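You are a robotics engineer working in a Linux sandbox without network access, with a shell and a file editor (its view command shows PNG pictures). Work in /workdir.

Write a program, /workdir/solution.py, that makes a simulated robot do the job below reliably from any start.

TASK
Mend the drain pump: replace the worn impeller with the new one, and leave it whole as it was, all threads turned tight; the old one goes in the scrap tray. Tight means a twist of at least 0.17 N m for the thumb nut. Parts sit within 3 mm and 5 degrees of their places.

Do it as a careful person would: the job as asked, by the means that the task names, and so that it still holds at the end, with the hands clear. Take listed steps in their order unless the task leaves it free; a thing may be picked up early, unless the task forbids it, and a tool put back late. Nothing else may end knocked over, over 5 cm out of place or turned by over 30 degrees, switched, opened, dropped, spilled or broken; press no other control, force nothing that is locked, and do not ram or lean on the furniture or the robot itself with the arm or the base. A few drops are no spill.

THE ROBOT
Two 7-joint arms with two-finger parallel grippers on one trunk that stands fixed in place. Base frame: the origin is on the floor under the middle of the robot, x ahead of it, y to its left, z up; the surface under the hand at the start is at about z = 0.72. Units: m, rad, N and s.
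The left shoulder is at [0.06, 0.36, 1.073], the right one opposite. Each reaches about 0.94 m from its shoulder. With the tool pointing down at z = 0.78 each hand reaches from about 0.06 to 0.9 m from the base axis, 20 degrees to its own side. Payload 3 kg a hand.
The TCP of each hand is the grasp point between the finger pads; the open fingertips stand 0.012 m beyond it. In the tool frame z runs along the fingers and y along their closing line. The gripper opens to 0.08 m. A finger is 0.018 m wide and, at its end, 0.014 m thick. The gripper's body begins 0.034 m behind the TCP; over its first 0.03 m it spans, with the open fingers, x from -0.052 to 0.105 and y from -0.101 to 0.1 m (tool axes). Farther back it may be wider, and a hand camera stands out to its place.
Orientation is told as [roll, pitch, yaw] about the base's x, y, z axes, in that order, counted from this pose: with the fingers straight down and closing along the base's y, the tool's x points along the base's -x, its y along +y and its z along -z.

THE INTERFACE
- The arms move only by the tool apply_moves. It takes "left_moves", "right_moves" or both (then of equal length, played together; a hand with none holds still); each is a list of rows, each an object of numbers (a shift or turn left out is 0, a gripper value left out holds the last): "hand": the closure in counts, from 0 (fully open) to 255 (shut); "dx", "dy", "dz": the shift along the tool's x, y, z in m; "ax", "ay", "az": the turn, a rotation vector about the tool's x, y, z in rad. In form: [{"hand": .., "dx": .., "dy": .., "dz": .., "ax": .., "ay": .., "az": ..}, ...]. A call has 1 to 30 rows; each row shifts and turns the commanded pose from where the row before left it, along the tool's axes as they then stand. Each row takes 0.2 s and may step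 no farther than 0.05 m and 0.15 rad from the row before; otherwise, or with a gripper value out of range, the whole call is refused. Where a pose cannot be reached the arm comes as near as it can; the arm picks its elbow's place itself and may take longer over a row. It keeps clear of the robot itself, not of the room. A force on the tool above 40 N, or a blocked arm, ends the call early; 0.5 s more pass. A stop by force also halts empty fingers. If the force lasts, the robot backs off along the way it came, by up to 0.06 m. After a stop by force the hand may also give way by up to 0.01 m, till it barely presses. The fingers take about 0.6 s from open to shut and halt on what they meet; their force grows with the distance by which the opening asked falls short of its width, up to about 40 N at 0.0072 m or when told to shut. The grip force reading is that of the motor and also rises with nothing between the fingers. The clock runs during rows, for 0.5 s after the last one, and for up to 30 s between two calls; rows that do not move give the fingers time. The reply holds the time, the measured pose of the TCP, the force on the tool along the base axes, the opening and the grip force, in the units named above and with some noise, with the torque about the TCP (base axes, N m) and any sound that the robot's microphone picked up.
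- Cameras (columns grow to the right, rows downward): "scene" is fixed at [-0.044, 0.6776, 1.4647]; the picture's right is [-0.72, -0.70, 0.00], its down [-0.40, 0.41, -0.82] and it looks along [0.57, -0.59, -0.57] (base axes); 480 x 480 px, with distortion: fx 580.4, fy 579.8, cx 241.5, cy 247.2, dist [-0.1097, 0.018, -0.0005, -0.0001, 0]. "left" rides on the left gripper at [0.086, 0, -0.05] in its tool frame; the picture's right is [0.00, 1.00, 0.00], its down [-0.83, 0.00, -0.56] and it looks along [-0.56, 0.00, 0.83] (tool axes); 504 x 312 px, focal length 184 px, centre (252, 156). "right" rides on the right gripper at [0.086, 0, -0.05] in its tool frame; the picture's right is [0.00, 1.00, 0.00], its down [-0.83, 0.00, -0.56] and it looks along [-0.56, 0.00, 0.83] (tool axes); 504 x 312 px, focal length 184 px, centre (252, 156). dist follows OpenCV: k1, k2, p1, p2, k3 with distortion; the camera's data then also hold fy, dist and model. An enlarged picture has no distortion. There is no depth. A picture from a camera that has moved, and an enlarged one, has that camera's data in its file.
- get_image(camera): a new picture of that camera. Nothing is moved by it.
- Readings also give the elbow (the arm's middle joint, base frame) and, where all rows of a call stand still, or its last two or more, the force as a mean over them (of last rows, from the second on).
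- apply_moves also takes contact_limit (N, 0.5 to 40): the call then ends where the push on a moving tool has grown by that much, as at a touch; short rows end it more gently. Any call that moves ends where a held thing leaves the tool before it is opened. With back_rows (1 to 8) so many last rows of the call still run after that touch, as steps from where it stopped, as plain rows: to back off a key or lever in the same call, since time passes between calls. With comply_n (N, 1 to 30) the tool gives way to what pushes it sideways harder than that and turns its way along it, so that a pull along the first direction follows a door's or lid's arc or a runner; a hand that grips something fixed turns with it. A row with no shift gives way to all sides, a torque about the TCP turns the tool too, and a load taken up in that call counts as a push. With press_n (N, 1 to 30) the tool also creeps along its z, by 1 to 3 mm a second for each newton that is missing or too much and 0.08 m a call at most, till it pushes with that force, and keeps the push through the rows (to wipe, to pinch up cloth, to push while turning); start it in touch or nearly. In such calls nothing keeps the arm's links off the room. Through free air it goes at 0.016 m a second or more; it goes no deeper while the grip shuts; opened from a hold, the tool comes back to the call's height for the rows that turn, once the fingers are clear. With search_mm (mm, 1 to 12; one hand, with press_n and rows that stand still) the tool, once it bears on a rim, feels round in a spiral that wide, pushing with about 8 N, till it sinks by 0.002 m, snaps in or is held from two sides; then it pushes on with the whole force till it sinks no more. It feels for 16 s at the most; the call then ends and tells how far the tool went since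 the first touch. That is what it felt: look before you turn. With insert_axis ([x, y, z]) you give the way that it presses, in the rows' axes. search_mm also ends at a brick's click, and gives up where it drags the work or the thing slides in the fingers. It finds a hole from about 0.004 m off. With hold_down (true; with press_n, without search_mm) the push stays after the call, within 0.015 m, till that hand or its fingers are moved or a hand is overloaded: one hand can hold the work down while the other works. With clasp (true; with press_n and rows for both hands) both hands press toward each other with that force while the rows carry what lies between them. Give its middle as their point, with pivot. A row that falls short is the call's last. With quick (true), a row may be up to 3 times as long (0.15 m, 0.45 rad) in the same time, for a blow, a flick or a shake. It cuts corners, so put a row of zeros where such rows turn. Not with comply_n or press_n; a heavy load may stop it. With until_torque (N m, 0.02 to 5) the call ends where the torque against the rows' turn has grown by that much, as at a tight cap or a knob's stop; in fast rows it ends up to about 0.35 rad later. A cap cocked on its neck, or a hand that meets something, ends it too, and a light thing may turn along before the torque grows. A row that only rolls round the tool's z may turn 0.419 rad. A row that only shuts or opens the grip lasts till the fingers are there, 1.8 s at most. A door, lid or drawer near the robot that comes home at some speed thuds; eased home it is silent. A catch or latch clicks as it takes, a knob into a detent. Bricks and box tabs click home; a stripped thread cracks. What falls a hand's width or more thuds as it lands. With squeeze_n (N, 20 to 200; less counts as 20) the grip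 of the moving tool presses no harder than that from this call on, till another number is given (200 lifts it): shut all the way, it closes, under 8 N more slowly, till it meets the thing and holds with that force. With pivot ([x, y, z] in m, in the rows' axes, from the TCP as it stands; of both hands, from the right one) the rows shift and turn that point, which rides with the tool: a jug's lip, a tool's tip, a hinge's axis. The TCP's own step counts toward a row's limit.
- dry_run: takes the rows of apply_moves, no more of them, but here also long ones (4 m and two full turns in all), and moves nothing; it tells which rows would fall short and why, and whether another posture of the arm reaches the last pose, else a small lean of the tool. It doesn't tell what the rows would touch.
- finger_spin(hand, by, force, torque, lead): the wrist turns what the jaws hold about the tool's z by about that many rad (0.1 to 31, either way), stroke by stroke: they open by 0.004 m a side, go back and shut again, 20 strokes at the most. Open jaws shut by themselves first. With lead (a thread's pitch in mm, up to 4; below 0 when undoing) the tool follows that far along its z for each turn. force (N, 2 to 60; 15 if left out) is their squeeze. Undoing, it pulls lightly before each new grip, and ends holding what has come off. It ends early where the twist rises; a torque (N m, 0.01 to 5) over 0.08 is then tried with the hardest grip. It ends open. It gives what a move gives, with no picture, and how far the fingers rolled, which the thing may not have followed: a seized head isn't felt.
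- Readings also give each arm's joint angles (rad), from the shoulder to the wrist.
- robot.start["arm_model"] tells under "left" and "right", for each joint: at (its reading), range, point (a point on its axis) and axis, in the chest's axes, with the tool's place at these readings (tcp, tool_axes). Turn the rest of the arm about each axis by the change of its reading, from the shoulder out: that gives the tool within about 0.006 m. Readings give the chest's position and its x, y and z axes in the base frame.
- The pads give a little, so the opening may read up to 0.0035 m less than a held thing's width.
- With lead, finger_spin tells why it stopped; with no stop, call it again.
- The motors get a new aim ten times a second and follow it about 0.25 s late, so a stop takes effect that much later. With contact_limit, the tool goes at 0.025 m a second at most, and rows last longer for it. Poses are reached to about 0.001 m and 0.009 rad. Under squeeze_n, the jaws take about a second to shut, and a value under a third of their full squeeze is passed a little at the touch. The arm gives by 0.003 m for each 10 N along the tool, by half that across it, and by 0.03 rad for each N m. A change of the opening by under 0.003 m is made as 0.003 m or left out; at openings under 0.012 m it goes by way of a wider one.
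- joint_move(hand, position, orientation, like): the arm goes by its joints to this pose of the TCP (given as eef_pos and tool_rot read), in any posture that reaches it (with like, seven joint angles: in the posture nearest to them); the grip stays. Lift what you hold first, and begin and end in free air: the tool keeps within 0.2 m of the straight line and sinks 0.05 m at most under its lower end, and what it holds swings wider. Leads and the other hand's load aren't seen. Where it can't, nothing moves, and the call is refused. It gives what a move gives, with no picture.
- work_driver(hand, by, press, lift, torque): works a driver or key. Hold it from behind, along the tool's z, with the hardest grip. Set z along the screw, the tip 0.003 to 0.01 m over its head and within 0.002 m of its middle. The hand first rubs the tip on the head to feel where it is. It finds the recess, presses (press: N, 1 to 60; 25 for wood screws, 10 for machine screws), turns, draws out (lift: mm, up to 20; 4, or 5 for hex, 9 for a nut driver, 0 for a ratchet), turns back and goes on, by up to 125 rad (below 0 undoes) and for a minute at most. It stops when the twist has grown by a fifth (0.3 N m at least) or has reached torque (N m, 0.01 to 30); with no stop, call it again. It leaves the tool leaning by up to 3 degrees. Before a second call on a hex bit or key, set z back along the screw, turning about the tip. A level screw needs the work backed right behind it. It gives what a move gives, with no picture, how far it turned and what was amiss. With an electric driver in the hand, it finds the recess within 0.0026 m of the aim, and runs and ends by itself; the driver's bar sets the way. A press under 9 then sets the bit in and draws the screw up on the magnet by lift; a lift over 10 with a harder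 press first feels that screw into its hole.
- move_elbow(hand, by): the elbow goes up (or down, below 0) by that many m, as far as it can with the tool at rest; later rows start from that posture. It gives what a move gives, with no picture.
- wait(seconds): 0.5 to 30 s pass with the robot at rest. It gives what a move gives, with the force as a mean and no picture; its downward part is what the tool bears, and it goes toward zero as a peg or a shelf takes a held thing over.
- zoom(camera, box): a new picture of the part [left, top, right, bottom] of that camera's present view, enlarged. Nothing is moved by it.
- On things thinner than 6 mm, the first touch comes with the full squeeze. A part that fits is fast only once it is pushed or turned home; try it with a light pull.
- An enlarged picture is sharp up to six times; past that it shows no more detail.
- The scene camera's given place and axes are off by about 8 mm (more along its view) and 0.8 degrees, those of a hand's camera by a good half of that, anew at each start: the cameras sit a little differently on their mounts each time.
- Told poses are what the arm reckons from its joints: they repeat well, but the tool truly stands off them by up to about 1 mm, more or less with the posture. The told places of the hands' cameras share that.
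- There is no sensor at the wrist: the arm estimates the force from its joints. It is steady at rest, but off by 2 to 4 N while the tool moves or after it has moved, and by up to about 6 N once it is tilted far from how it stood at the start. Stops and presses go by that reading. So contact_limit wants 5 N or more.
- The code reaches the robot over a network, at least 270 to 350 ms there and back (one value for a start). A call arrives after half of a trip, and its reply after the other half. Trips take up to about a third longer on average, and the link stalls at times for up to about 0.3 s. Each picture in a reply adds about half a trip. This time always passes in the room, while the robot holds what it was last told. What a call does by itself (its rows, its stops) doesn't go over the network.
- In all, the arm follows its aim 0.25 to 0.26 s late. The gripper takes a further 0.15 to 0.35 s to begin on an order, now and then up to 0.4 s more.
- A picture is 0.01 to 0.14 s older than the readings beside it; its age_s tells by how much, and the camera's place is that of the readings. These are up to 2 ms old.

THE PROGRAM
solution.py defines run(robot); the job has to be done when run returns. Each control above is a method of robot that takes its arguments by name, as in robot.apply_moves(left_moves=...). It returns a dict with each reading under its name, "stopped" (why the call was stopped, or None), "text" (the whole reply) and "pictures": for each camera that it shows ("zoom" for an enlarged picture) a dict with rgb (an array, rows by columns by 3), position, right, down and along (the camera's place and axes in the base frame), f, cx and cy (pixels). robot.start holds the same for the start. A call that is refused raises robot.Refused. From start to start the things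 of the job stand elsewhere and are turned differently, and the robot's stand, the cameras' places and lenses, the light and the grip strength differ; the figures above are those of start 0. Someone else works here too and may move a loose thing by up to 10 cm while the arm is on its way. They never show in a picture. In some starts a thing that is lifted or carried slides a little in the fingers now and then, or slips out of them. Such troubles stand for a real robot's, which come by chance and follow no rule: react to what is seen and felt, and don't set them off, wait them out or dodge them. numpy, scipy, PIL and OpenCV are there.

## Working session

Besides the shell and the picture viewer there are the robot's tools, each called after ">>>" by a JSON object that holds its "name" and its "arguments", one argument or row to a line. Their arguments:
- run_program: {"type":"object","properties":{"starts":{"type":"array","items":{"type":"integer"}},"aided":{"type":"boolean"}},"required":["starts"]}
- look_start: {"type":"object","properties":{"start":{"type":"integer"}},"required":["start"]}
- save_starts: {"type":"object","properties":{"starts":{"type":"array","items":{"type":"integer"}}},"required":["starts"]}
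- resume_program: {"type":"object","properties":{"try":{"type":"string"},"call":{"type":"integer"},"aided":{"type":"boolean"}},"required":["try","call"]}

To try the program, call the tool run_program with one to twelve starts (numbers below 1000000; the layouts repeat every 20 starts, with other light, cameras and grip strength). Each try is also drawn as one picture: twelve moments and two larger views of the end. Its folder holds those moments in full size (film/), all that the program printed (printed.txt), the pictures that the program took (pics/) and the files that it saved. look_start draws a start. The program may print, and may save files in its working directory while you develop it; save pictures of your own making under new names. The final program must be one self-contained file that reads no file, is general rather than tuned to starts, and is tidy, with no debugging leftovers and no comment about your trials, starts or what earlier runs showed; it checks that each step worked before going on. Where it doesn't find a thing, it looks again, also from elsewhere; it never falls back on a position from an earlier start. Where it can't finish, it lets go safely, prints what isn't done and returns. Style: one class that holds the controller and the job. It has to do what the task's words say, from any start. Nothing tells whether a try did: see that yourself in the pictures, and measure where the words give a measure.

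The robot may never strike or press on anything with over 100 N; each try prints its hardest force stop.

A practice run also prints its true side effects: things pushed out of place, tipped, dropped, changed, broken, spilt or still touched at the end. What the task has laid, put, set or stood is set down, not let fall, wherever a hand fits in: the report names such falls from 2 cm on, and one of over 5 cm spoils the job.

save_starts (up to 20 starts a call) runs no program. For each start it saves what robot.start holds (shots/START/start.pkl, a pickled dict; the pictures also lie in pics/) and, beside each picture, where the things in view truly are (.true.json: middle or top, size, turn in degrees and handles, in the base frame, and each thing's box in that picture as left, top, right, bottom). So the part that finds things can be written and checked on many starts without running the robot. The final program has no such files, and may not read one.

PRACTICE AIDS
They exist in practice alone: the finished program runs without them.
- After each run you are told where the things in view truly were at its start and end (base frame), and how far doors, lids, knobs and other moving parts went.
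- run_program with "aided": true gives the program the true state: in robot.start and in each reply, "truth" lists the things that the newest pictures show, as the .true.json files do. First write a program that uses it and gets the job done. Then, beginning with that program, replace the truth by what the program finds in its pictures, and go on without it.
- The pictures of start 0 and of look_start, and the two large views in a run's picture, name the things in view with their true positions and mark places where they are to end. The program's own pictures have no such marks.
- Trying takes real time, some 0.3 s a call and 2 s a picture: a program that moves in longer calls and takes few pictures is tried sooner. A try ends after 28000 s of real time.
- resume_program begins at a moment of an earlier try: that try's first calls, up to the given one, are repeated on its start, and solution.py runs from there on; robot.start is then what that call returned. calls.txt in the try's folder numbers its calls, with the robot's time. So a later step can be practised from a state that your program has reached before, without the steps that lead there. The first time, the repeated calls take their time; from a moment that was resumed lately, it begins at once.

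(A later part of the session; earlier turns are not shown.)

```bash
cd /workdir; for s in 9 10 3; do echo "=== $s"; awk '/== fit the new/{p=1} /== refit shaft/{p=0} p' runs/036_start$s/log.txt | grep -v "look_at_hold\|travel\|fit measure" | cut -c1-200 | sed 's/the force on the tool changed by as much as was asked; the commanded pose now lies on the row.s [a-z]*/touch/' | head -60; done
```

```text
=== 9
== fit the new impeller t 1021.8 #336
    feel_down left [0.754, 10, 0.003] -> False tcp [352.3, -87.1, 754.0] yaw 22.2 F [0.3, 0.0, 1.6] w 0.0269 g 0.0  
      fit note_hold pic 50 #350 [352.2, -87.2, 719.7] d [-0.17, -0.08, -0.06] yaw 6.9 lean 0.0 q 0.86 [([0.352, -0.087, 0.735], -52.0, 0)]
    note_hold left ['new impeller', 0.0003] -> None tcp [352.3, -87.1, 754.0] yaw 22.2 F [0.3, 0.1, 1.8] w 0.0147 g 38.7  off [0.14, -0.01, 34.26]
    hold_is_unchanged left ['new impeller'] -> True tcp [439.8, 30.1, 841.8] yaw -14.2 F [1.8, -1.1, -0.6] w 0.0147 g 39.0  
      ! #355 apply_moves stopped in row 10 (left hand): touch [0.4403, 0.0298, 0.8299] [0.5, 0.5, -0.5] 0.
    feel_down left [0.7906, 12, 0.0008] -> True tcp [440.3, 29.8, 829.9] yaw -14.2 F [0.3, 0.6, -1.0] w 0.0147 g 38.6  
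      fit stands_proud pic 52 #359 [439.8, 29.9, 796.2] d [-0.06, -0.24, 0.39] yaw -28.9 lean 0.0 q 0.85 [([0.44, 0.03, 0.811], -88.0, 0)]
    stands_proud left ['new impeller', [0.4398, 0.0302, 0.7643]] -> 0.0319 tcp [440.2, 30.5, 847.7] yaw -14.3 F [-0.9, 0.1, 0.5] w 0.0266 g 0.0  
      ! #363 apply_moves stopped in row 27 (left hand): the force on the tool passed its limit at 50 N (the readings are from after the stop); the commande [0.4413, 0.0294, 0.7898] [0.9, -2.2, 1.4] 0.
    feel_down left [0.7747, 30] -> True tcp [441.4, 29.8, 789.4] yaw -14.2 F [-0.1, -2.1, 1.3] w 0.0213 g 0.0  
      fit stands_proud pic 53 #366 [439.8, 30.0, 764.3] d [-0.01, -0.21, 0.53] yaw -29.3 lean 0.0 q 0.83 [([0.44, 0.03, 0.779], -89.0, 0)]
    stands_proud left ['new impeller', [0.4398, 0.0302, 0.7643]] -> 0.0 tcp [438.8, 30.6, 847.7] yaw -14.2 F [0.7, -0.4, -0.2] w 0.0266 g 0.1  
=== 10
== fit the new impeller t 965.9 #313
    feel_down left [0.754, 10, 0.003] -> False tcp [301.6, 64.0, 753.9] yaw 11.1 F [-1.5, 0.2, 2.4] w 0.0266 g 0.1  
      fit note_hold pic 50 #331 [301.5, 64.1, 719.5] d [-0.05, -0.12, 0.07] yaw 26.8 lean 0.0 q 0.82 [([0.301, 0.064, 0.735], 147.0, 0)]
    note_hold left ['new impeller', 0.0003] -> None tcp [301.5, 64.0, 754.0] yaw 11.1 F [-1.7, 0.2, 2.5] w 0.0149 g 37.1  off [-0.11, -0.11, 34.52]
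    hold_is_unchanged left ['new impeller'] -> True tcp [390.8, 129.8, 841.6] yaw 14.8 F [-2.4, 2.1, 1.0] w 0.0149 g 37.2  
      ! #341 apply_moves stopped in row 10 (left hand): touch [0.3907, 0.1296, 0.83] [-0.4, 0.9, 1.3] 0.01
    feel_down left [0.7908, 12, 0.0008] -> True tcp [390.8, 129.6, 830.0] yaw 14.8 F [-1.1, 1.1, 1.7] w 0.0149 g 37.0  
      fit stands_proud pic 52 #345 [390.1, 129.6, 795.8] d [-0.07, -0.01, 0.48] yaw -29.6 lean 0.0 q 0.86 [([0.39, 0.13, 0.811], 151.0, 0)]
    stands_proud left ['new impeller', [0.3901, 0.1296, 0.7643]] -> 0.0315 tcp [389.4, 129.4, 847.6] yaw 14.4 F [-1.8, 0.2, 0.2] w 0.0269 g 0.1  
      ! #347 apply_moves stopped in row 26 (left hand): the force on the tool passed its limit at 77 N (the readings are from after the stop); the commande [0.3899, 0.1295, 0.7893] [-0.5, 0.1, 2.7] 0.
    feel_down left [0.7747, 30] -> True tcp [389.9, 129.5, 789.1] yaw 14.5 F [-0.5, 0.3, 3.1] w 0.0216 g 0.0  
      fit stands_proud pic 53 #350 [390.2, 129.5, 763.9] d [0.04, -0.03, 0.65] yaw -29.3 lean 0.0 q 0.86 [([0.39, 0.13, 0.779], 151.0, 0)]
    stands_proud left ['new impeller', [0.3901, 0.1296, 0.7643]] -> -0.0004 tcp [390.0, 129.8, 847.6] yaw 14.5 F [-2.3, 2.2, -0.1] w 0.0266 g 0.0  
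=== 3
== fit the new impeller t 960.1 #315
    feel_down left [0.754, 10, 0.003] -> False tcp [422.8, -174.0, 753.7] yaw -69.5 F [-1.7, 1.0, 1.0] w 0.0266 g 0.0  
      fit note_hold pic 50 #334 [422.6, -173.5, 720.0] d [-0.17, 0.16, -0.13] yaw 5.9 lean 0.0 q 0.86 [([0.422, -0.173, 0.735], 66.0, 0)]
    note_hold left ['new impeller', 0.0003] -> None tcp [422.8, -174.0, 753.7] yaw -69.5 F [-1.6, 1.0, 1.1] w 0.0148 g 38.1  off [0.74, -0.11, 33.74]
    hold_is_unchanged left ['new impeller'] -> True tcp [441.1, 130.6, 841.6] yaw 14.2 F [-3.9, 0.0, -2.3] w 0.0148 g 38.5  
      ! #344 apply_moves stopped in row 8 (left hand): touch [0.4419, 0.1299, 0.8329] [-2.4, -1.8, -3.3] 
    feel_down left [0.79, 12, 0.0008] -> True tcp [441.9, 129.9, 832.9] yaw 14.2 F [-3.0, -2.0, -4.4] w 0.0148 g 37.5  
    pull_up left [0.0081] -> True tcp [441.1, 130.7, 842.1] yaw 14.2 F [-0.4, 0.7, -3.2] w 0.0148 g 38.1  
    hold_is_unchanged left ['new impeller'] -> True tcp [441.1, 130.7, 842.1] yaw 14.2 F [-0.4, 0.7, -3.2] w 0.0148 g 38.1  
      ! #354 apply_moves stopped in row 6 (left hand): touch [0.4418, 0.1305, 0.8358] [-1.2, 1.1, -3.3] 0
    feel_down left [0.79, 12, 0.0008] -> True tcp [441.8, 130.5, 835.8] yaw 14.3 F [-1.2, 0.6, -4.6] w 0.0146 g 38.2  
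    pull_up left [0.0052] -> True tcp [441.8, 130.9, 842.1] yaw 14.3 F [-0.4, 1.6, -0.5] w 0.0146 g 38.1  
    hold_is_unchanged left ['new impeller'] -> True tcp [441.8, 130.9, 842.1] yaw 14.3 F [-0.4, 1.6, -0.5] w 0.0146 g 38.1  
      ! #364 apply_moves stopped in row 7 (left hand): touch [0.4406, 0.1294, 0.8342] [-0.2, 1.6, 2.7] 0.
    feel_down left [0.79, 12, 0.0008] -> True tcp [440.5, 129.4, 834.2] yaw 14.3 F [2.2, 1.9, 1.6] w 0.0146 g 38.0  
    pull_up left [0.0068] -> True tcp [439.7, 129.8, 840.8] yaw 14.3 F [-3.2, 2.9, -1.0] w 0.0146 g 38.1  
    hold_is_unchanged left ['new impeller'] -> True tcp [439.7, 129.8, 840.8] yaw 14.3 F [-3.2, 2.9, -1.0] w 0.0146 g 38.1  
      ! #374 apply_moves stopped in row 8 (left hand): touch [0.4416, 0.1303, 0.8332] [2.6, -0.3, -4.8] 0
    feel_down left [0.79, 12, 0.0008] -> True tcp [441.6, 130.3, 833.2] yaw 14.3 F [2.0, -0.1, -5.8] w 0.0146 g 38.5  
    pull_up left [0.0078] -> True tcp [441.7, 131.4, 843.0] yaw 14.3 F [-1.8, -0.2, -3.5] w 0.0146 g 38.0  
    hold_is_unchanged left ['new impeller'] -> True tcp [441.7, 131.4, 843.0] yaw 14.3 F [-1.8, -0.2, -3.5] w 0.0146 g 38.0  
      ! #384 apply_moves stopped in row 7 (left hand): touch [0.442, 0.13, 0.8344] [-1.1, 0.8, 0.7] 0.014
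    feel_down left [0.79, 12, 0.0008] -> True tcp [442.0, 130.0, 834.4] yaw 14.3 F [-1.2, 0.8, 0.3] w 0.0146 g 37.9  
    pull_up left [0.0066] -> True tcp [441.6, 129.5, 841.0] yaw 14.3 F [-1.6, 1.0, -0.6] w 0.0146 g 37.9  
    hold_is_unchanged left ['new impeller'] -> False tcp [441.6, 129.5, 841.0] yaw 14.3 F [-1.6, 1.0, -0.6] w 0.0146 g 37.9  
    parking_place left ['new impeller', {'left'}] -> (array([0.604, 0.19 , 0.72 ]), np.float64(0.0)) tcp [441.6, 129.5, 841.0] yaw 14.3 F [-1.6, 1.0, -0.6] w 0.0146 g 37.9  
    feel_down left [0.7679, 8, 0.005] -> False tcp [603.9, 190.1, 767.9] yaw 0.1 F [-1.7, 2.3, 0.1] w 0.0146 g 38.2  
      ! #391 apply_moves stopped in row 19 (left hand): touch [0.604, 0.1901, 0.7537] [-0.3, 0.9, -0.5] 0.
    feel_down left [0.7459, 6] -> True tcp [604.0, 190.1, 753.7] yaw 0.1 F [-0.3, 0.8, -0.7] w 0.0146 g 37.4  
    set_down left ['new impeller', [0.604, 0.19, 0.72], 0.0] -> True tcp [603.7, 190.0, 900.5] yaw 0.1 F [-1.3, 2.8, 0.7] w 0.0266 g 0.1  
== fit the new impeller t 1103.2 #395
    feel_down left [0.754, 10, 0.003] -> False tcp [603.2, 189.8, 754.6] yaw 6.3 F [-2.2, 1.1, 0.6] w 0.0266 g 0.0  
      fit note_hold pic 59 #411 [603.4, 189.8, 719.5] d [0.1, -0.1, 0.26] yaw 82.0 lean 0.0 q 0.85 [([0.602, 0.19, 0.735], 142.0, 0)]
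    note_hold left ['new impeller', 0.0003] -> None tcp [603.2, 189.7, 754.7] yaw 6.3 F [-2.0, 1.2, -0.2] w 0.0148 g 38.0  off [-0.23, -0.11, 35.16]
    hold_is_unchanged left ['new impeller'] -> False tcp [439.9, 130.4, 843.2] yaw 14.1 F [-1.0, 2.1, -0.2] w 0.0148 g 38.5  
    parking_place left ['new impeller', {'left'}] -> (array([0.604, 0.19 , 0.72 ]), np.float64(0.0)) tcp [439.9, 130.4, 843.2] yaw 14.1 F [-1.0, 2.1, -0.2] w 0.0148 g 38.5  
    feel_down left [0.7693, 8, 0.005] -> False tcp [604.7, 189.5, 769.9] yaw -0.1 F [-0.6, 1.4, 0.7] w 0.0148 g 37.8  
      ! #424 apply_moves stopped in row 18 (left hand): touch [0.6044, 0.1892, 0.7548] [-2.2, -0.1, 1.7] 0
    feel_down left [0.7473, 6] -> True tcp [604.4, 189.2, 754.8] yaw -0.1 F [-2.3, 0.0, 1.6] w 0.0148 g 37.9  
    set_down left ['new impeller', [0.604, 0.19, 0.72], 0.0] -> True tcp [604.4, 189.7, 900.2] yaw -0.1 F [-1.0, 2.1, 0.0] w 0.0269 g 0.0  
== fit the new impeller t 1170.0 #428
    feel_down left [0.754, 10, 0.003] -> False tcp [603.6, 189.1, 753.6] yaw -0.1 F [-2.4, 1.0, 0.2] w 0.0269 g 0.0  
      fit note_hold pic 63 #446 [603.9, 189.0, 719.8] d [-0.2, 0.04, -0.1] yaw 75.5 lean 0.0 q 0.80 [([0.603, 0.189, 0.735], 136.0, 0)]
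    note_hold left ['new impeller', 0.0003] -> None tcp [603.6, 189.1, 753.6] yaw -0.1 F [-2.3, 1.0, 0.2] w 0.0146 g 38.0  off [-0.11, 0.04, 33.76]
    hold_is_unchanged left ['new impeller'] -> True tcp [440.2, 130.2, 841.2] yaw 14.1 F [-1.4, 1.4, -1.4] w 0.0146 g 37.5  
      ! #455 apply_moves stopped in row 9 (left hand): touch [0.4412, 0.1296, 0.8323] [-2.2, 1.9, -2.3] 0
    feel_down left [0.7901, 12, 0.0008] -> True tcp [441.2, 129.6, 832.3] yaw 14.1 F [-2.2, 1.6, -3.1] w 0.0146 g 37.9  
    pull_up left [0.0088] -> True tcp [440.4, 129.8, 841.5] yaw 14.1 F [-2.4, 0.8, -0.8] w 0.0146 g 37.6  
    hold_is_unchanged left ['new impeller'] -> True tcp [440.4, 129.8, 841.5] yaw 14.1 F [-2.4, 0.8, -0.8] w 0.0146 g 37.6  
      ! #463 apply_moves stopped in row 7 (left hand): touch [0.4417, 0.1299, 0.8344] [-3.3, 4.2, 2.0] 0.
    feel_down left [0.7901, 12, 0.0008] -> True tcp [441.7, 129.9, 834.4] yaw 14.1 F [-3.0, 3.7, 0.6] w 0.0146 g 38.0  
    pull_up left [0.0067] -> True tcp [441.3, 130.0, 841.4] yaw 14.1 F [-0.7, 1.1, -1.2] w 0.0146 g 37.7  
    hold_is_unchanged left ['new impeller'] -> True tcp [441.3, 130.0, 841.4] yaw 14.1 F [-0.7, 1.1, -1.2] w 0.0146 g 37.7  
      ! #469 apply_moves stopped in row 6 (left hand): touch [0.4403, 0.1296, 0.8346] [-1.8, 1.7, 2.7] 0.
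    feel_down left [0.7901, 12, 0.0008] -> True tcp [440.2, 129.6, 834.6] yaw 14.1 F [0.5, 1.9, 1.6] w 0.0146 g 38.4  
    pull_up left [0.0065] -> True tcp [439.5, 129.7, 840.8] yaw 14.1 F [-2.2, 1.0, 0.0] w 0.0146 g 38.2  
    hold_is_unchanged left ['new impeller'] -> True tcp [439.5, 129.7, 840.8] yaw 14.1 F [-2.2, 1.0, 0.0] w 0.0146 g 38.2  
      ! #474 apply_moves stopped in row 8 (left hand): touch [0.4407, 0.13, 0.8334] [-2.0, -0.2, -0.9] 0.
    feel_down left [0.7901, 12, 0.0008] -> True tcp [440.7, 130.0, 833.4] yaw 14.1 F [-1.5, -0.6, -1.9] w 0.0146 g 38.1  
    pull_up left [0.0077] -> True tcp [440.3, 131.0, 841.9] yaw 14.1 F [-1.6, 2.4, -1.6] w 0.0146 g 37.4  
```

```bash
cd /workdir/dev; cat t3.py; cd ..; for s in 1 2 3 4 6 7 8 9 10 11 14 15; do echo -n "$s: "; grep "fit measure.* q 0\.[0-4]" runs/036_start$s/log.txt | head -3 | awk '{printf "%s %s q%s; ", $4,$5,$(18)}'; echo; done; for s in 112 0 5 16 17 18 19 103 107 113; do grep -B3 "fit measure.* q 0\.[0-2]" runs/027_start$s/log.txt | cut -c1-130 | head -4; done
```

```text
from e import *
import sys
J=run_data('02[45]_*'); ims=[]; seen=set()
for key,j in J.items():
    s=int(key.split('start')[1])
    if s in seen: continue
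    seen.add(s); vs=[V(j,n) for n in sorted(j.V) if n<19 and j.V[n]['f']<200]; j.map_table(vs)
    for part in j.nuts+j.stack+[j.worn]:
        part['hand']=j.nut_hand(part) if 'stud' in part else 'left'; part.update(where='pump',at=j.seat_of(part))
    out=[]
    for th in (j.tray,j.new):
        pl=j.sightings(th,vs); out.append(len(pl)); th.update(where='table',at=pl[0])
    for p in j.nuts+j.stack:
        j.hand=p['hand']; p['where']='hand'; pl,y=j.parking_place(p,[j.hand]); p.update(where='table',at=pl,last_yaw=y,yaw=y)
    print(s,out,''.join(n['hand'][0] for n in j.nuts),end='; ')
    H=j.heights(); un=np.max([j.spare_reach(h,GRID) for h in SHOULDER],0)<0; ul=j.spare_reach('left',GRID)<0
    im=np.dstack([np.clip(H/0.15,0,1)*200+(H>0)*55,j.free*110,un*140+ul*70]).astype(np.uint8)
    for p in j.nuts+j.stack:
        c=((p['at'][:2]-GRID[0,0])/CELL)[::-1]; cv2.line(im,tuple(c.astype(int)),tuple((c-10*np.array([np.sin(p['last_yaw']),np.cos(p['last_yaw'])])).astype(int)),(255,255,255))
    im=np.ascontiguousarray(im[::-1,::-1]); cv2.putText(im,str(s),(3,14),0,0.5,(255,255,0),1); ims.append(im)
mont('a',ims,4)
t=j.V[30]['truth'][0]; print(t)
1: 
2: 34 #255 q0.33; 34 #255 q0.27; 
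3: 
4: 
6: 66 #423 q0.34; 69 #429 q0.32; 70 #431 q0.12; 
7: 61 #424 q0.21; 64 #430 q0.39; 65 #432 q0.13; 
8: 
9: 
10: 
11: 
14: 67 #432 q0.45; 
15: 
    travel left [[0.58, 0.21, 0.72], 0.0, 0.9, 0.027] -> None tcp [579.8, 210.1, 900.0] yaw 0.2 F [2.1, 2.7, -0.7] w 0.0271 g 0.0 
      fit measure pic 48 #310 [580.6, 207.2, 720.1] d [0.59, 0.17, 0.06] yaw 0.0 lean 0.0 q 0.94 [([0.58, 0.208, 0.735], 166.0, 0)
      fit measure pic 48 #310 [580.6, 207.2, 720.1] d [0.01, 0.0, 0.03] yaw -14.2 lean 0.0 q 0.93 [([0.58, 0.208, 0.735], 166.0, 0
      fit measure pic 49 #312 [580.6, 207.2, 720.0] d [0.02, -0.0, 0.04] yaw -14.3 lean 0.0 q 0.01 
== fit the new impeller t 991.2 #303
    travel right [[0.42, -0.58], 0.0, 1.02] -> None tcp [421.1, -580.2, 1019.7] yaw 0.2 F [0.7, -0.3, -0.7] w 0.0268 g 0.1 
    travel left [[0.376, -0.018, 0.72], 0.1745, 0.9, 0.027] -> None tcp [375.1, -17.1, 900.2] yaw 9.9 F [0.7, 0.9, 0.3] w 0.0272 g
      fit measure pic 48 #306 [387.1, -3.9, 720.0] d [0.09, 0.08, 0.0] yaw -0.0 lean 0.0 q 0.04 
== refit strainer t 1105.7 #400
    travel left [[0.6036, 0.0099, 0.72], 0.0, 0.9065, 0.034] -> None tcp [605.0, 10.4, 908.1] yaw 0.3 F [-1.8, 0.1, 1.4] w 0.0343 
      fit measure pic 64 #403 [603.7, 9.5, 720.0] d [0.18, -0.4, -0.02] yaw -0.1 lean 0.0 q 0.90 [([0.603, 0.009, 0.742], -90.0, 0
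      fit measure pic 65 #408 [603.8, 9.5, 719.9] d [0.03, 0.0, -0.09] yaw -0.1 lean 0.0 q 0.09 
```

```bash
cd /workdir; ls; ls dev; wc -l dev/sol.py; sed -n 1,330p dev/sol.py
```

```text
dev
pics
runs
shots
solution.py
start0
view
base.py
d.py
d2.py
e.py
e1.py
g1.py
lay.py
m.py
mont.py
q.py
shapes.py
sol.py
sol_v1.py
sol_v2.py
sol_v3.py
sol_v4.py
sol_v5.py
sol_v6.py
sol_v7.py
t.py
t1.py
t2.py
t3.py
t4.py
t5.py
t6.py
t7.py
t8.py
t9.py
tail.py
tune.py
vis.py
x1.py
x2.py
x3.py
x4.py
1147 dev/sol.py
"""Replace the drain pump's worn impeller and put the pump together again.

Lengths are in metres and angles in radians; only the parts' shapes are in millimetres.
"""
import cv2
import numpy as np
from scipy.spatial.transform import Rotation

TABLE = 0.72
CARRY = 0.90
SHOULDER = {'left': np.array([0.06, 0.36]), 'right': np.array([0.06, -0.36])}
SIDE = {'left': 1, 'right': -1}
REACH = (0.31, 0.775)
WRIST_RANGE = 2.75
UP = np.array([0.0, 0.0, 1.0])
STILL = [{}, {}]
STROKE = 0.415
TIGHT = 0.2
LEAN = (-0.42, 0.84)
LOWEST = 0.0175

CAMERA_TILT = np.radians(34.2)
CAMERA_AT = np.array([0.086, 0.0, -0.05])
CAMERA_AXES = np.array([[0.0, -np.cos(CAMERA_TILT), -np.sin(CAMERA_TILT)],
                        [1.0, 0.0, 0.0],
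                        [0.0, -np.sin(CAMERA_TILT), np.cos(CAMERA_TILT)]])

# The gripper's body as discs: height of their underside over the TCP, radius, centres in the tool's x and y.
BODY = [(0.034, 0.031, [(0.0, y) for y in np.linspace(-0.07, 0.07, 7)] + [(0.04, 0.0), (0.078, 0.0)]),
        (0.043, 0.023, [(-0.03, -0.012), (-0.03, 0.012)])]

CELL = 0.004
GRID = np.stack(np.meshgrid(np.arange(0.1, 1.0, CELL), np.arange(-0.65, 0.85, CELL), indexing='ij'), axis=-1)

STUD_ANGLES = np.radians([0, 120, 240])
STUDS = [(60 * np.cos(a), 60 * np.sin(a)) for a in STUD_ANGLES]


def spokes(count, near, far, half_width, z):
    """Both top edges of evenly spread radial ribs."""
    return [[(r * np.cos(a) - s * np.sin(a), r * np.sin(a) + s * np.cos(a), z) for r in (near, far)]
            for a in np.arange(count) * 2 * np.pi / count for s in (-half_width, half_width)]


# Shapes: solid drums (x, y, radius, bottom, top), round edges (x, y, radius, z) and straight edges.
PUMP = dict(radius=0.074, height=0.137,
            drums=[(0, 0, 38, 67, 72), (0, 0, 25, 72, 119), (0, 0, 13.7, 119, 137), (0, 0, 15.2, 130, 133)]
            + [(x, y, 12.2, 80, 90) for x, y in STUDS],
            rings=[(0, 0, 9.7, 137), (0, 0, 13.7, 137), (0, 0, 25, 119), (0, 0, 38, 71.7)]
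            + [(x, y, r, 90) for r in (3, 12.2) for x, y in STUDS])

# seat: the foot's height over the table when fitted; entry: how far above that it engages; push: N to get it home;
# grip: the TCP's height over the foot; waist: the height of the widest outline; period: its rotational symmetry.
# For parts that may fall over, leans: the degrees at which they can rest; pinch: the height at which to take them then.
NUT = dict(colour='yellow', radius=0.0122, waist=0.018, height=0.018, seat=0.072, entry=0.013, push=6,
           grip=0.0185, turning=0.0235, width=0.0239, opening=0.038, squeeze=30,
           drums=[(0, 0, 12.2, 8, 17.4), (0, 0, 6, 0, 8)],
           rings=[(0, 0, 3.3, 18), (0, 0, 12.3, 17.4), (0, 0, 12.4, 7.8)],
           leans=(0, 49, 90, 180), pinch=0.013, underside=[(0, 0, 6, 0), (0, 0, 3.3, 0), (0, 0, 6, 7.8)])
COVER = dict(colour='plain', radius=0.072, core=0.038, waist=0.005, height=0.07, seat=0.067, entry=0.018, push=8,
             grip=0.0415, width=0.0495, opening=0.072, squeeze=40, period=2 * np.pi / 3,
             drums=[(0, 0, 38, 0, 4), (0, 0, 25, 4, 51.4), (0, 0, 13.7, 52, 70), (0, 0, 15.2, 63, 66)],
             rings=[(0, 0, 9.7, 70), (0, 0, 13.6, 70), (0, 0, 25.1, 51.4), (0, 0, 38.3, 3.9)]
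             + [(x, y, 3.4, 4.2) for x, y in STUDS], lines=spokes(3, 39, 53, 8, 4.2))
STRAINER = dict(colour='yellow', radius=0.02, waist=0.034, height=0.045, seat=0.067, entry=0.014, push=8,
                grip=0.0465, width=0.0148, opening=0.034, squeeze=20, leans=(0, 90), pinch=0.02,
                drums=[(0, 0, 19.7, 0, 32.4), (0, 0, 7.9, 33.4, 44.6)],
                rings=[(0, 0, 19.9, 32.4), (0, 0, 19.6, 0), (0, 0, 7.9, 33.5), (0, 0, 7.9, 44.6)])
PLATE = dict(colour='plain', radius=0.035, waist=0.009, height=0.022, seat=0.058, entry=0.008, push=10,
             grip=0.024, width=0.0315, opening=0.048, squeeze=200, tamp=(0.022, 0.022),
             drums=[(0, 0, 35, 7, 8.4), (0, 0, 16.1, 9, 21.7)],
             rings=[(0, 0, 35, 8.4), (0, 0, 16.1, 21.7), (0, 0, 11.9, 21.7), (0, 0, 16.1, 9.2)])
CAP = dict(colour='red', radius=0.0083, waist=0.012, height=0.014, seat=0.075, entry=0.009, push=28,
           grip=0.015, width=0.0163, opening=0.032, squeeze=200, tamp=(0.0, 0.015),
           drums=[(0, 0, 8.6, 0, 13.9)], rings=[(0, 0, 8.5, 13.9), (0, 0, 8.6, 0)],
           leans=(0, 90, 180), pinch=0.007, underside=[(0, 0, 3.2, 0)])
IMPELLER = dict(colour='plain', radius=0.023, waist=0.002, height=0.03, seat=0.0443, entry=0.039, push=28,
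                grip=0.034, width=0.0148, opening=0.027, squeeze=200, tamp=(0.022, 0.012), period=np.pi / 3,
                drums=[(0, 0, 23, 0, 2.8), (0, 0, 7.9, 2.8, 29.9)],
                rings=[(0, 0, 23, 2.8), (0, 0, 8, 29.9), (0, 0, 3.15, 30.1)], lines=spokes(6, 9, 22, 1, 12.8),
                leans=(0, 119), pinch=0.002)
WORN = dict(IMPELLER, grip=0.032, rings=IMPELLER['rings'][:2], lines=spokes(6, 9, 15, 1, 12))
TRAY = dict(colour='plain', radius=0.08, core=0.01, straight=(0.055, 0.04), waist=0.03, height=0.03, floor=0.004,
            drums=[(0, 0, 78, 0, 30)])


def turn(vector):
    return Rotation.from_rotvec(vector).as_matrix()


def tool_axes(angles):
    return Rotation.from_euler('xyz', angles).as_matrix() @ np.diag([-1.0, 1.0, -1.0])


def heading(attitude):
    return np.arctan2(attitude[1, 0], attitude[0, 0])


def lean(attitude):
    return np.arccos(min(attitude[2, 2], 1.0))


def nearest(angle, to, period=2 * np.pi):
    return to + (angle - to + period / 2) % period - period / 2


def apart(a, b):
    return np.linalg.norm(np.asarray(a)[..., :2] - np.asarray(b)[..., :2], axis=-1)


def closure(opening):
    return float(np.clip(255 * (1 - opening / 0.08), 0, 255))


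def sample(image, pixels):
    """The image's values at these (column, row) places."""
    flat = pixels.reshape(1, -1, 2).astype(np.float32)
    pieces = [cv2.remap(image, flat[:, i:i + 30000], None, cv2.INTER_LINEAR, borderMode=cv2.BORDER_REPLICATE)
              for i in range(0, flat.shape[1], 30000)]
    return np.concatenate(pieces, axis=1).reshape(pixels.shape[:-1] + image.shape[2:])


def read_map(values, places):
    return sample(values, ((places[..., :2] - GRID[0, 0]) / CELL)[..., ::-1])


def distance_to(mask):
    return cv2.distanceTransform((~mask).astype(np.uint8), cv2.DIST_L2, 5) * CELL


def depth(part, tilt):
    """How far the part reaches below the middle of its foot when it leans by this angle."""
    return max(0, *(radius * np.sin(tilt) - z * np.cos(tilt) for _, _, radius, *ends in part['drums'] for z in ends)) / 1000


def hang(part, tool):
    """How far the held part reaches below the TCP when the tool has these axes."""
    return depth(part, lean(tool @ part['attitude'])) - (tool @ part['offset'])[2]


def behind(drums, points, eye):
    """Which points the upright drums hide from the eye."""
    ray = eye - points
    hidden = np.zeros(points.shape[:-1], bool)
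    for x, y, radius, bottom, top in drums:
        offset = points[..., :2] - (x, y)
        first, last = np.sort([(z - points[..., 2]) / (ray[..., 2] + 1e-9) for z in (bottom + 0.3, top - 0.3)], axis=0)
        first = np.maximum(first, 0)
        closest = np.clip(-(offset * ray[..., :2]).sum(-1) / ((ray[..., :2] ** 2).sum(-1) + 1e-9), first, last)
        hidden |= (first < last) & (np.linalg.norm(offset + closest[..., None] * ray[..., :2], axis=-1) < radius - 0.3)
    return hidden


class PumpRepair:
    """A LookupError means that a part is not where it should be, and the step is begun again;
    a RuntimeError means that the job cannot go on."""

    def __init__(self, robot):
        self.robot = robot
        self.now = robot.start
        self.hand = None
        self.held = None
        self.mount = {hand: np.zeros(6) for hand in SHOULDER}
        self.lens = {}
        self.greenness = {}
        self.pump = {}
        self.free = None
        self.leftmost = 0.45
        self.ground = np.zeros(GRID.shape[:2], np.float32)
        self.nuts = [dict(NUT, name=f'thumb nut {i + 1}', stud=i) for i in range(3)]
        self.stack = [dict(COVER, name='cover'), dict(STRAINER, name='strainer'),
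                      dict(PLATE, name='wear plate'), dict(CAP, name='shaft cap')]
        self.worn = dict(WORN, name='worn impeller')
        self.new = dict(IMPELLER, name='new impeller')
        self.tray = dict(TRAY, name='scrap tray')
        self.things = self.nuts + self.stack + [self.worn, self.new, self.tray]
        for thing in self.things:
            thing.update(where=None, at=None, yaw=0.0, last_yaw=0.0)

    # Moving the arms

    def tcp(self):
        return np.array(self.now[self.hand + '_eef_pos'])

    def width(self):
        return self.now[self.hand + '_width']

    def easy_yaw(self, place, hand=None):
        """The yaw at which the wrist stands in the middle of its range."""
        hand = hand or self.hand
        x, y = np.moveaxis(np.asarray(place)[..., :2] - SHOULDER[hand], -1, 0)
        return np.arctan2(y, x) - SIDE[hand] * np.pi / 4

    def angles(self):
        roll, pitch, yaw = self.now[self.hand + '_tool_rot']
        return np.array([roll, pitch, nearest(yaw, self.easy_yaw(self.tcp()))])

    def spare_reach(self, hand, place):
        distance, other = apart(place, SHOULDER[hand]), apart(place, SHOULDER[hand] * [1, -1])
        return np.min([distance - REACH[0], REACH[1] - distance, other - 0.19, self.leftmost - place[..., 1]], axis=0)

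    def send(self, rows, **options):
        self.now = self.robot.apply_moves(**{self.hand + '_moves': rows}, **options)
        if self.held and (self.width() < self.held['width'] - 0.004 or 'left the tool' in (self.now['stopped'] or '')):
            part, self.held = self.held, None
            part.update(where='lost', at=np.r_[self.tcp()[:2], TABLE])
            if 'home' in part and apart(part['at'], part['home'][0]) < 0.015:
                part.update(where='pump', at=part['home'][0])
            raise LookupError(f"the {part['name']} slipped out of the fingers")
        return self.now['stopped']

    def path(self, start, goal, count):
        """Places along a straight line that is bent outward where it would pass too near the shoulder."""
        shoulder = SHOULDER[self.hand]
        places = np.linspace(start, goal, count + 1)[1:]
        least = min(0.38, apart(start, shoulder), apart(goal, shoulder))
        places[:, :2] = shoulder + (places[:, :2] - shoulder) * np.maximum(1, least / apart(places, shoulder))[:, None]
        return places

    def rows(self, goal, angles):
        place, first = self.tcp(), self.angles()
        stride, swing = (0.012, 0.1) if self.held else (0.036, 0.14)
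        count = int(max(np.linalg.norm(goal - place) / stride, np.linalg.norm(angles - first) / swing)) + 1
        axes, rows = tool_axes(first), []
        for target, attitude in zip(self.path(place, goal, count), np.linspace(first, angles, count + 1)[1:]):
            shift = np.round(axes.T @ (target - place), 4)
            twist = np.round(Rotation.from_matrix(axes.T @ tool_axes(attitude)).as_rotvec(), 3)
            rows.append(dict(zip(('dx', 'dy', 'dz', 'ax', 'ay', 'az'), map(float, [*shift, *twist]))))
            place, axes = place + axes @ shift, axes @ turn(twist)
        return rows

    def move(self, goal, yaw, pitch=0.0, exact=False, opening=None):
        """Go to a pose through free air, correcting until the readings agree with it."""
        goal, angles = np.array(goal, float), np.array([0.0, pitch, yaw])
        for _ in range(6):
            rows = self.rows(goal, angles)
            if opening is not None:
                rows[0]['hand'], opening = closure(opening), None
            caution = {'contact_limit': 25 if pitch else 12} if goal[2] < min(self.tcp()[2] - 0.005, 0.96) else {}
            if self.send((rows + STILL)[:30], **caution):
                raise LookupError(f'the {self.hand} hand was stopped on its way')
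            level, height = apart(self.tcp(), goal), abs(self.tcp()[2] - goal[2])
            askew = np.abs(self.angles() - angles).max()
            if (level < 0.0003 and height < 0.001 and askew < 0.004) if exact else max(level, height, askew / 6) < 0.002:
                return
        if max(level, height, askew / 10) > 0.004:
            raise RuntimeError(f'the {self.hand} hand cannot reach {goal.round(3)}')

    def rise(self, z):
        if self.tcp()[2] < z - 0.003:
            self.move([*self.tcp()[:2], z], self.angles()[2])

    def travel(self, place, yaw, z=None, opening=None):
        """Go up, then over to the place high enough to clear everything; a held part is carried low over it."""
        start, heights = self.tcp(), self.heights()
        places = self.path(start, np.r_[place[:2], start[2]], 24)
        yaws = np.linspace(self.angles()[2], yaw, 25)[1:]
        level = CARRY
        if self.held:
            under = np.min([apart(GRID, p) for p in (start, *places)], axis=0) < self.held['radius'] + 0.012
            level = TABLE + max(heights[under].max(), COVER['height']) + 0.012 + hang(self.held, tool_axes([0, 0, yaw]))
        spread = max(self.width(), opening or 0)
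        while level < 1.02 and self.clearance(heights, places, yaws, level - 0.008, spread).min() < 0.008:
            level += 0.01
        self.rise(level)
        self.move([*place[:2], max(level, z or 0)], yaw, opening=opening)
        if z and level > z + 0.003:
            self.move([*place[:2], z], yaw)

    def feel_down(self, z, force, step=0.001):
        """Go straight down until the push has grown by this force; tells whether the tool met something."""
        distance = self.tcp()[2] - z
        count = int(np.clip(np.ceil(distance / step), 1, 28))
        depths = np.round(np.linspace(0, distance, count + 1), 4)
        stopped = self.send([{'dz': float(d)} for d in np.diff(depths)] + STILL, contact_limit=force)
        shortfall = self.tcp()[2] - z
        if stopped or shortfall > 0.003:
            self.send([{'dz': 0.0 if stopped else -shortfall}] + STILL)
            return True
        return False

    def pull_up(self, distance):
        count = int(np.clip(np.ceil(distance / 0.002), 1, 28))
        return not self.send([{'dz': -distance / count}] * count + STILL)

    def open(self, opening):
        self.held = None
        self.send([{'hand': closure(opening)}] + STILL)

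    def rest(self):
        self.travel(np.array([0.42, min(0.58 * SIDE[self.hand], self.leftmost)]), 0.0, 1.02)

    def use(self, hand):
        if self.hand != hand:
            self.rest()
            self.hand = hand

    # Pictures

    def view(self, picture):
        rgb = picture['rgb'].astype(np.float32)
        return dict(hand=self.hand, tcp=self.tcp(), tool=tool_axes(self.angles()), width=self.width(), rgb=rgb,
                    smooth=cv2.GaussianBlur(np.sqrt(rgb + 10), (0, 0), 0.8), size=np.array(rgb.shape[1::-1]),
                    f=picture['f'], centre=np.array([picture['cx'], picture['cy']]) - 0.5)

    def wide_view(self):
        view = self.view(self.robot.get_image(camera=self.hand)['pictures'][self.hand])
        self.lens[self.hand] = {key: view[key] for key in ('f', 'centre', 'size')}
        return view

    def close_up(self, shape, origin, margin):
        lens = self.lens[self.hand]
        rim = [(shape['radius'] + margin) * np.array([np.cos(a), np.sin(a), 0]) + z * UP
               for a in np.arange(12) * np.pi / 6 for z in (shape.get('bottom', 0), shape['height'] * shape.get('top', 1))]
        pixels, _ = self.project(dict(lens, hand=self.hand, tcp=self.tcp(), tool=tool_axes(self.angles()), width=0.08),
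                                 origin + np.array(rim))
        low, high = np.clip([pixels.min(0), pixels.max(0)], 0, lens['size'])
        half = np.maximum(high - low, lens['size'] / 6) / 2
        middle = np.clip((low + high) / 2, half, lens['size'] - half)
        box = [int(round(v)) for v in (*(middle - half), *(middle + half))]
        return self.view(self.robot.zoom(camera=self.hand, box=box)['pictures']['zoom'])

    def camera(self, view):
        error, axes = self.mount[view['hand']], view['tool'] @ CAMERA_AXES
        return view['tcp'] + view['tool'] @ CAMERA_AT + axes @ error[:3], axes @ turn(error[3:])

    def project(self, view, points):
        """The points' pixels, and whether they are in the picture and not behind the gripper."""
        eye, axes = self.camera(view)
        local = (points - eye) @ axes
```

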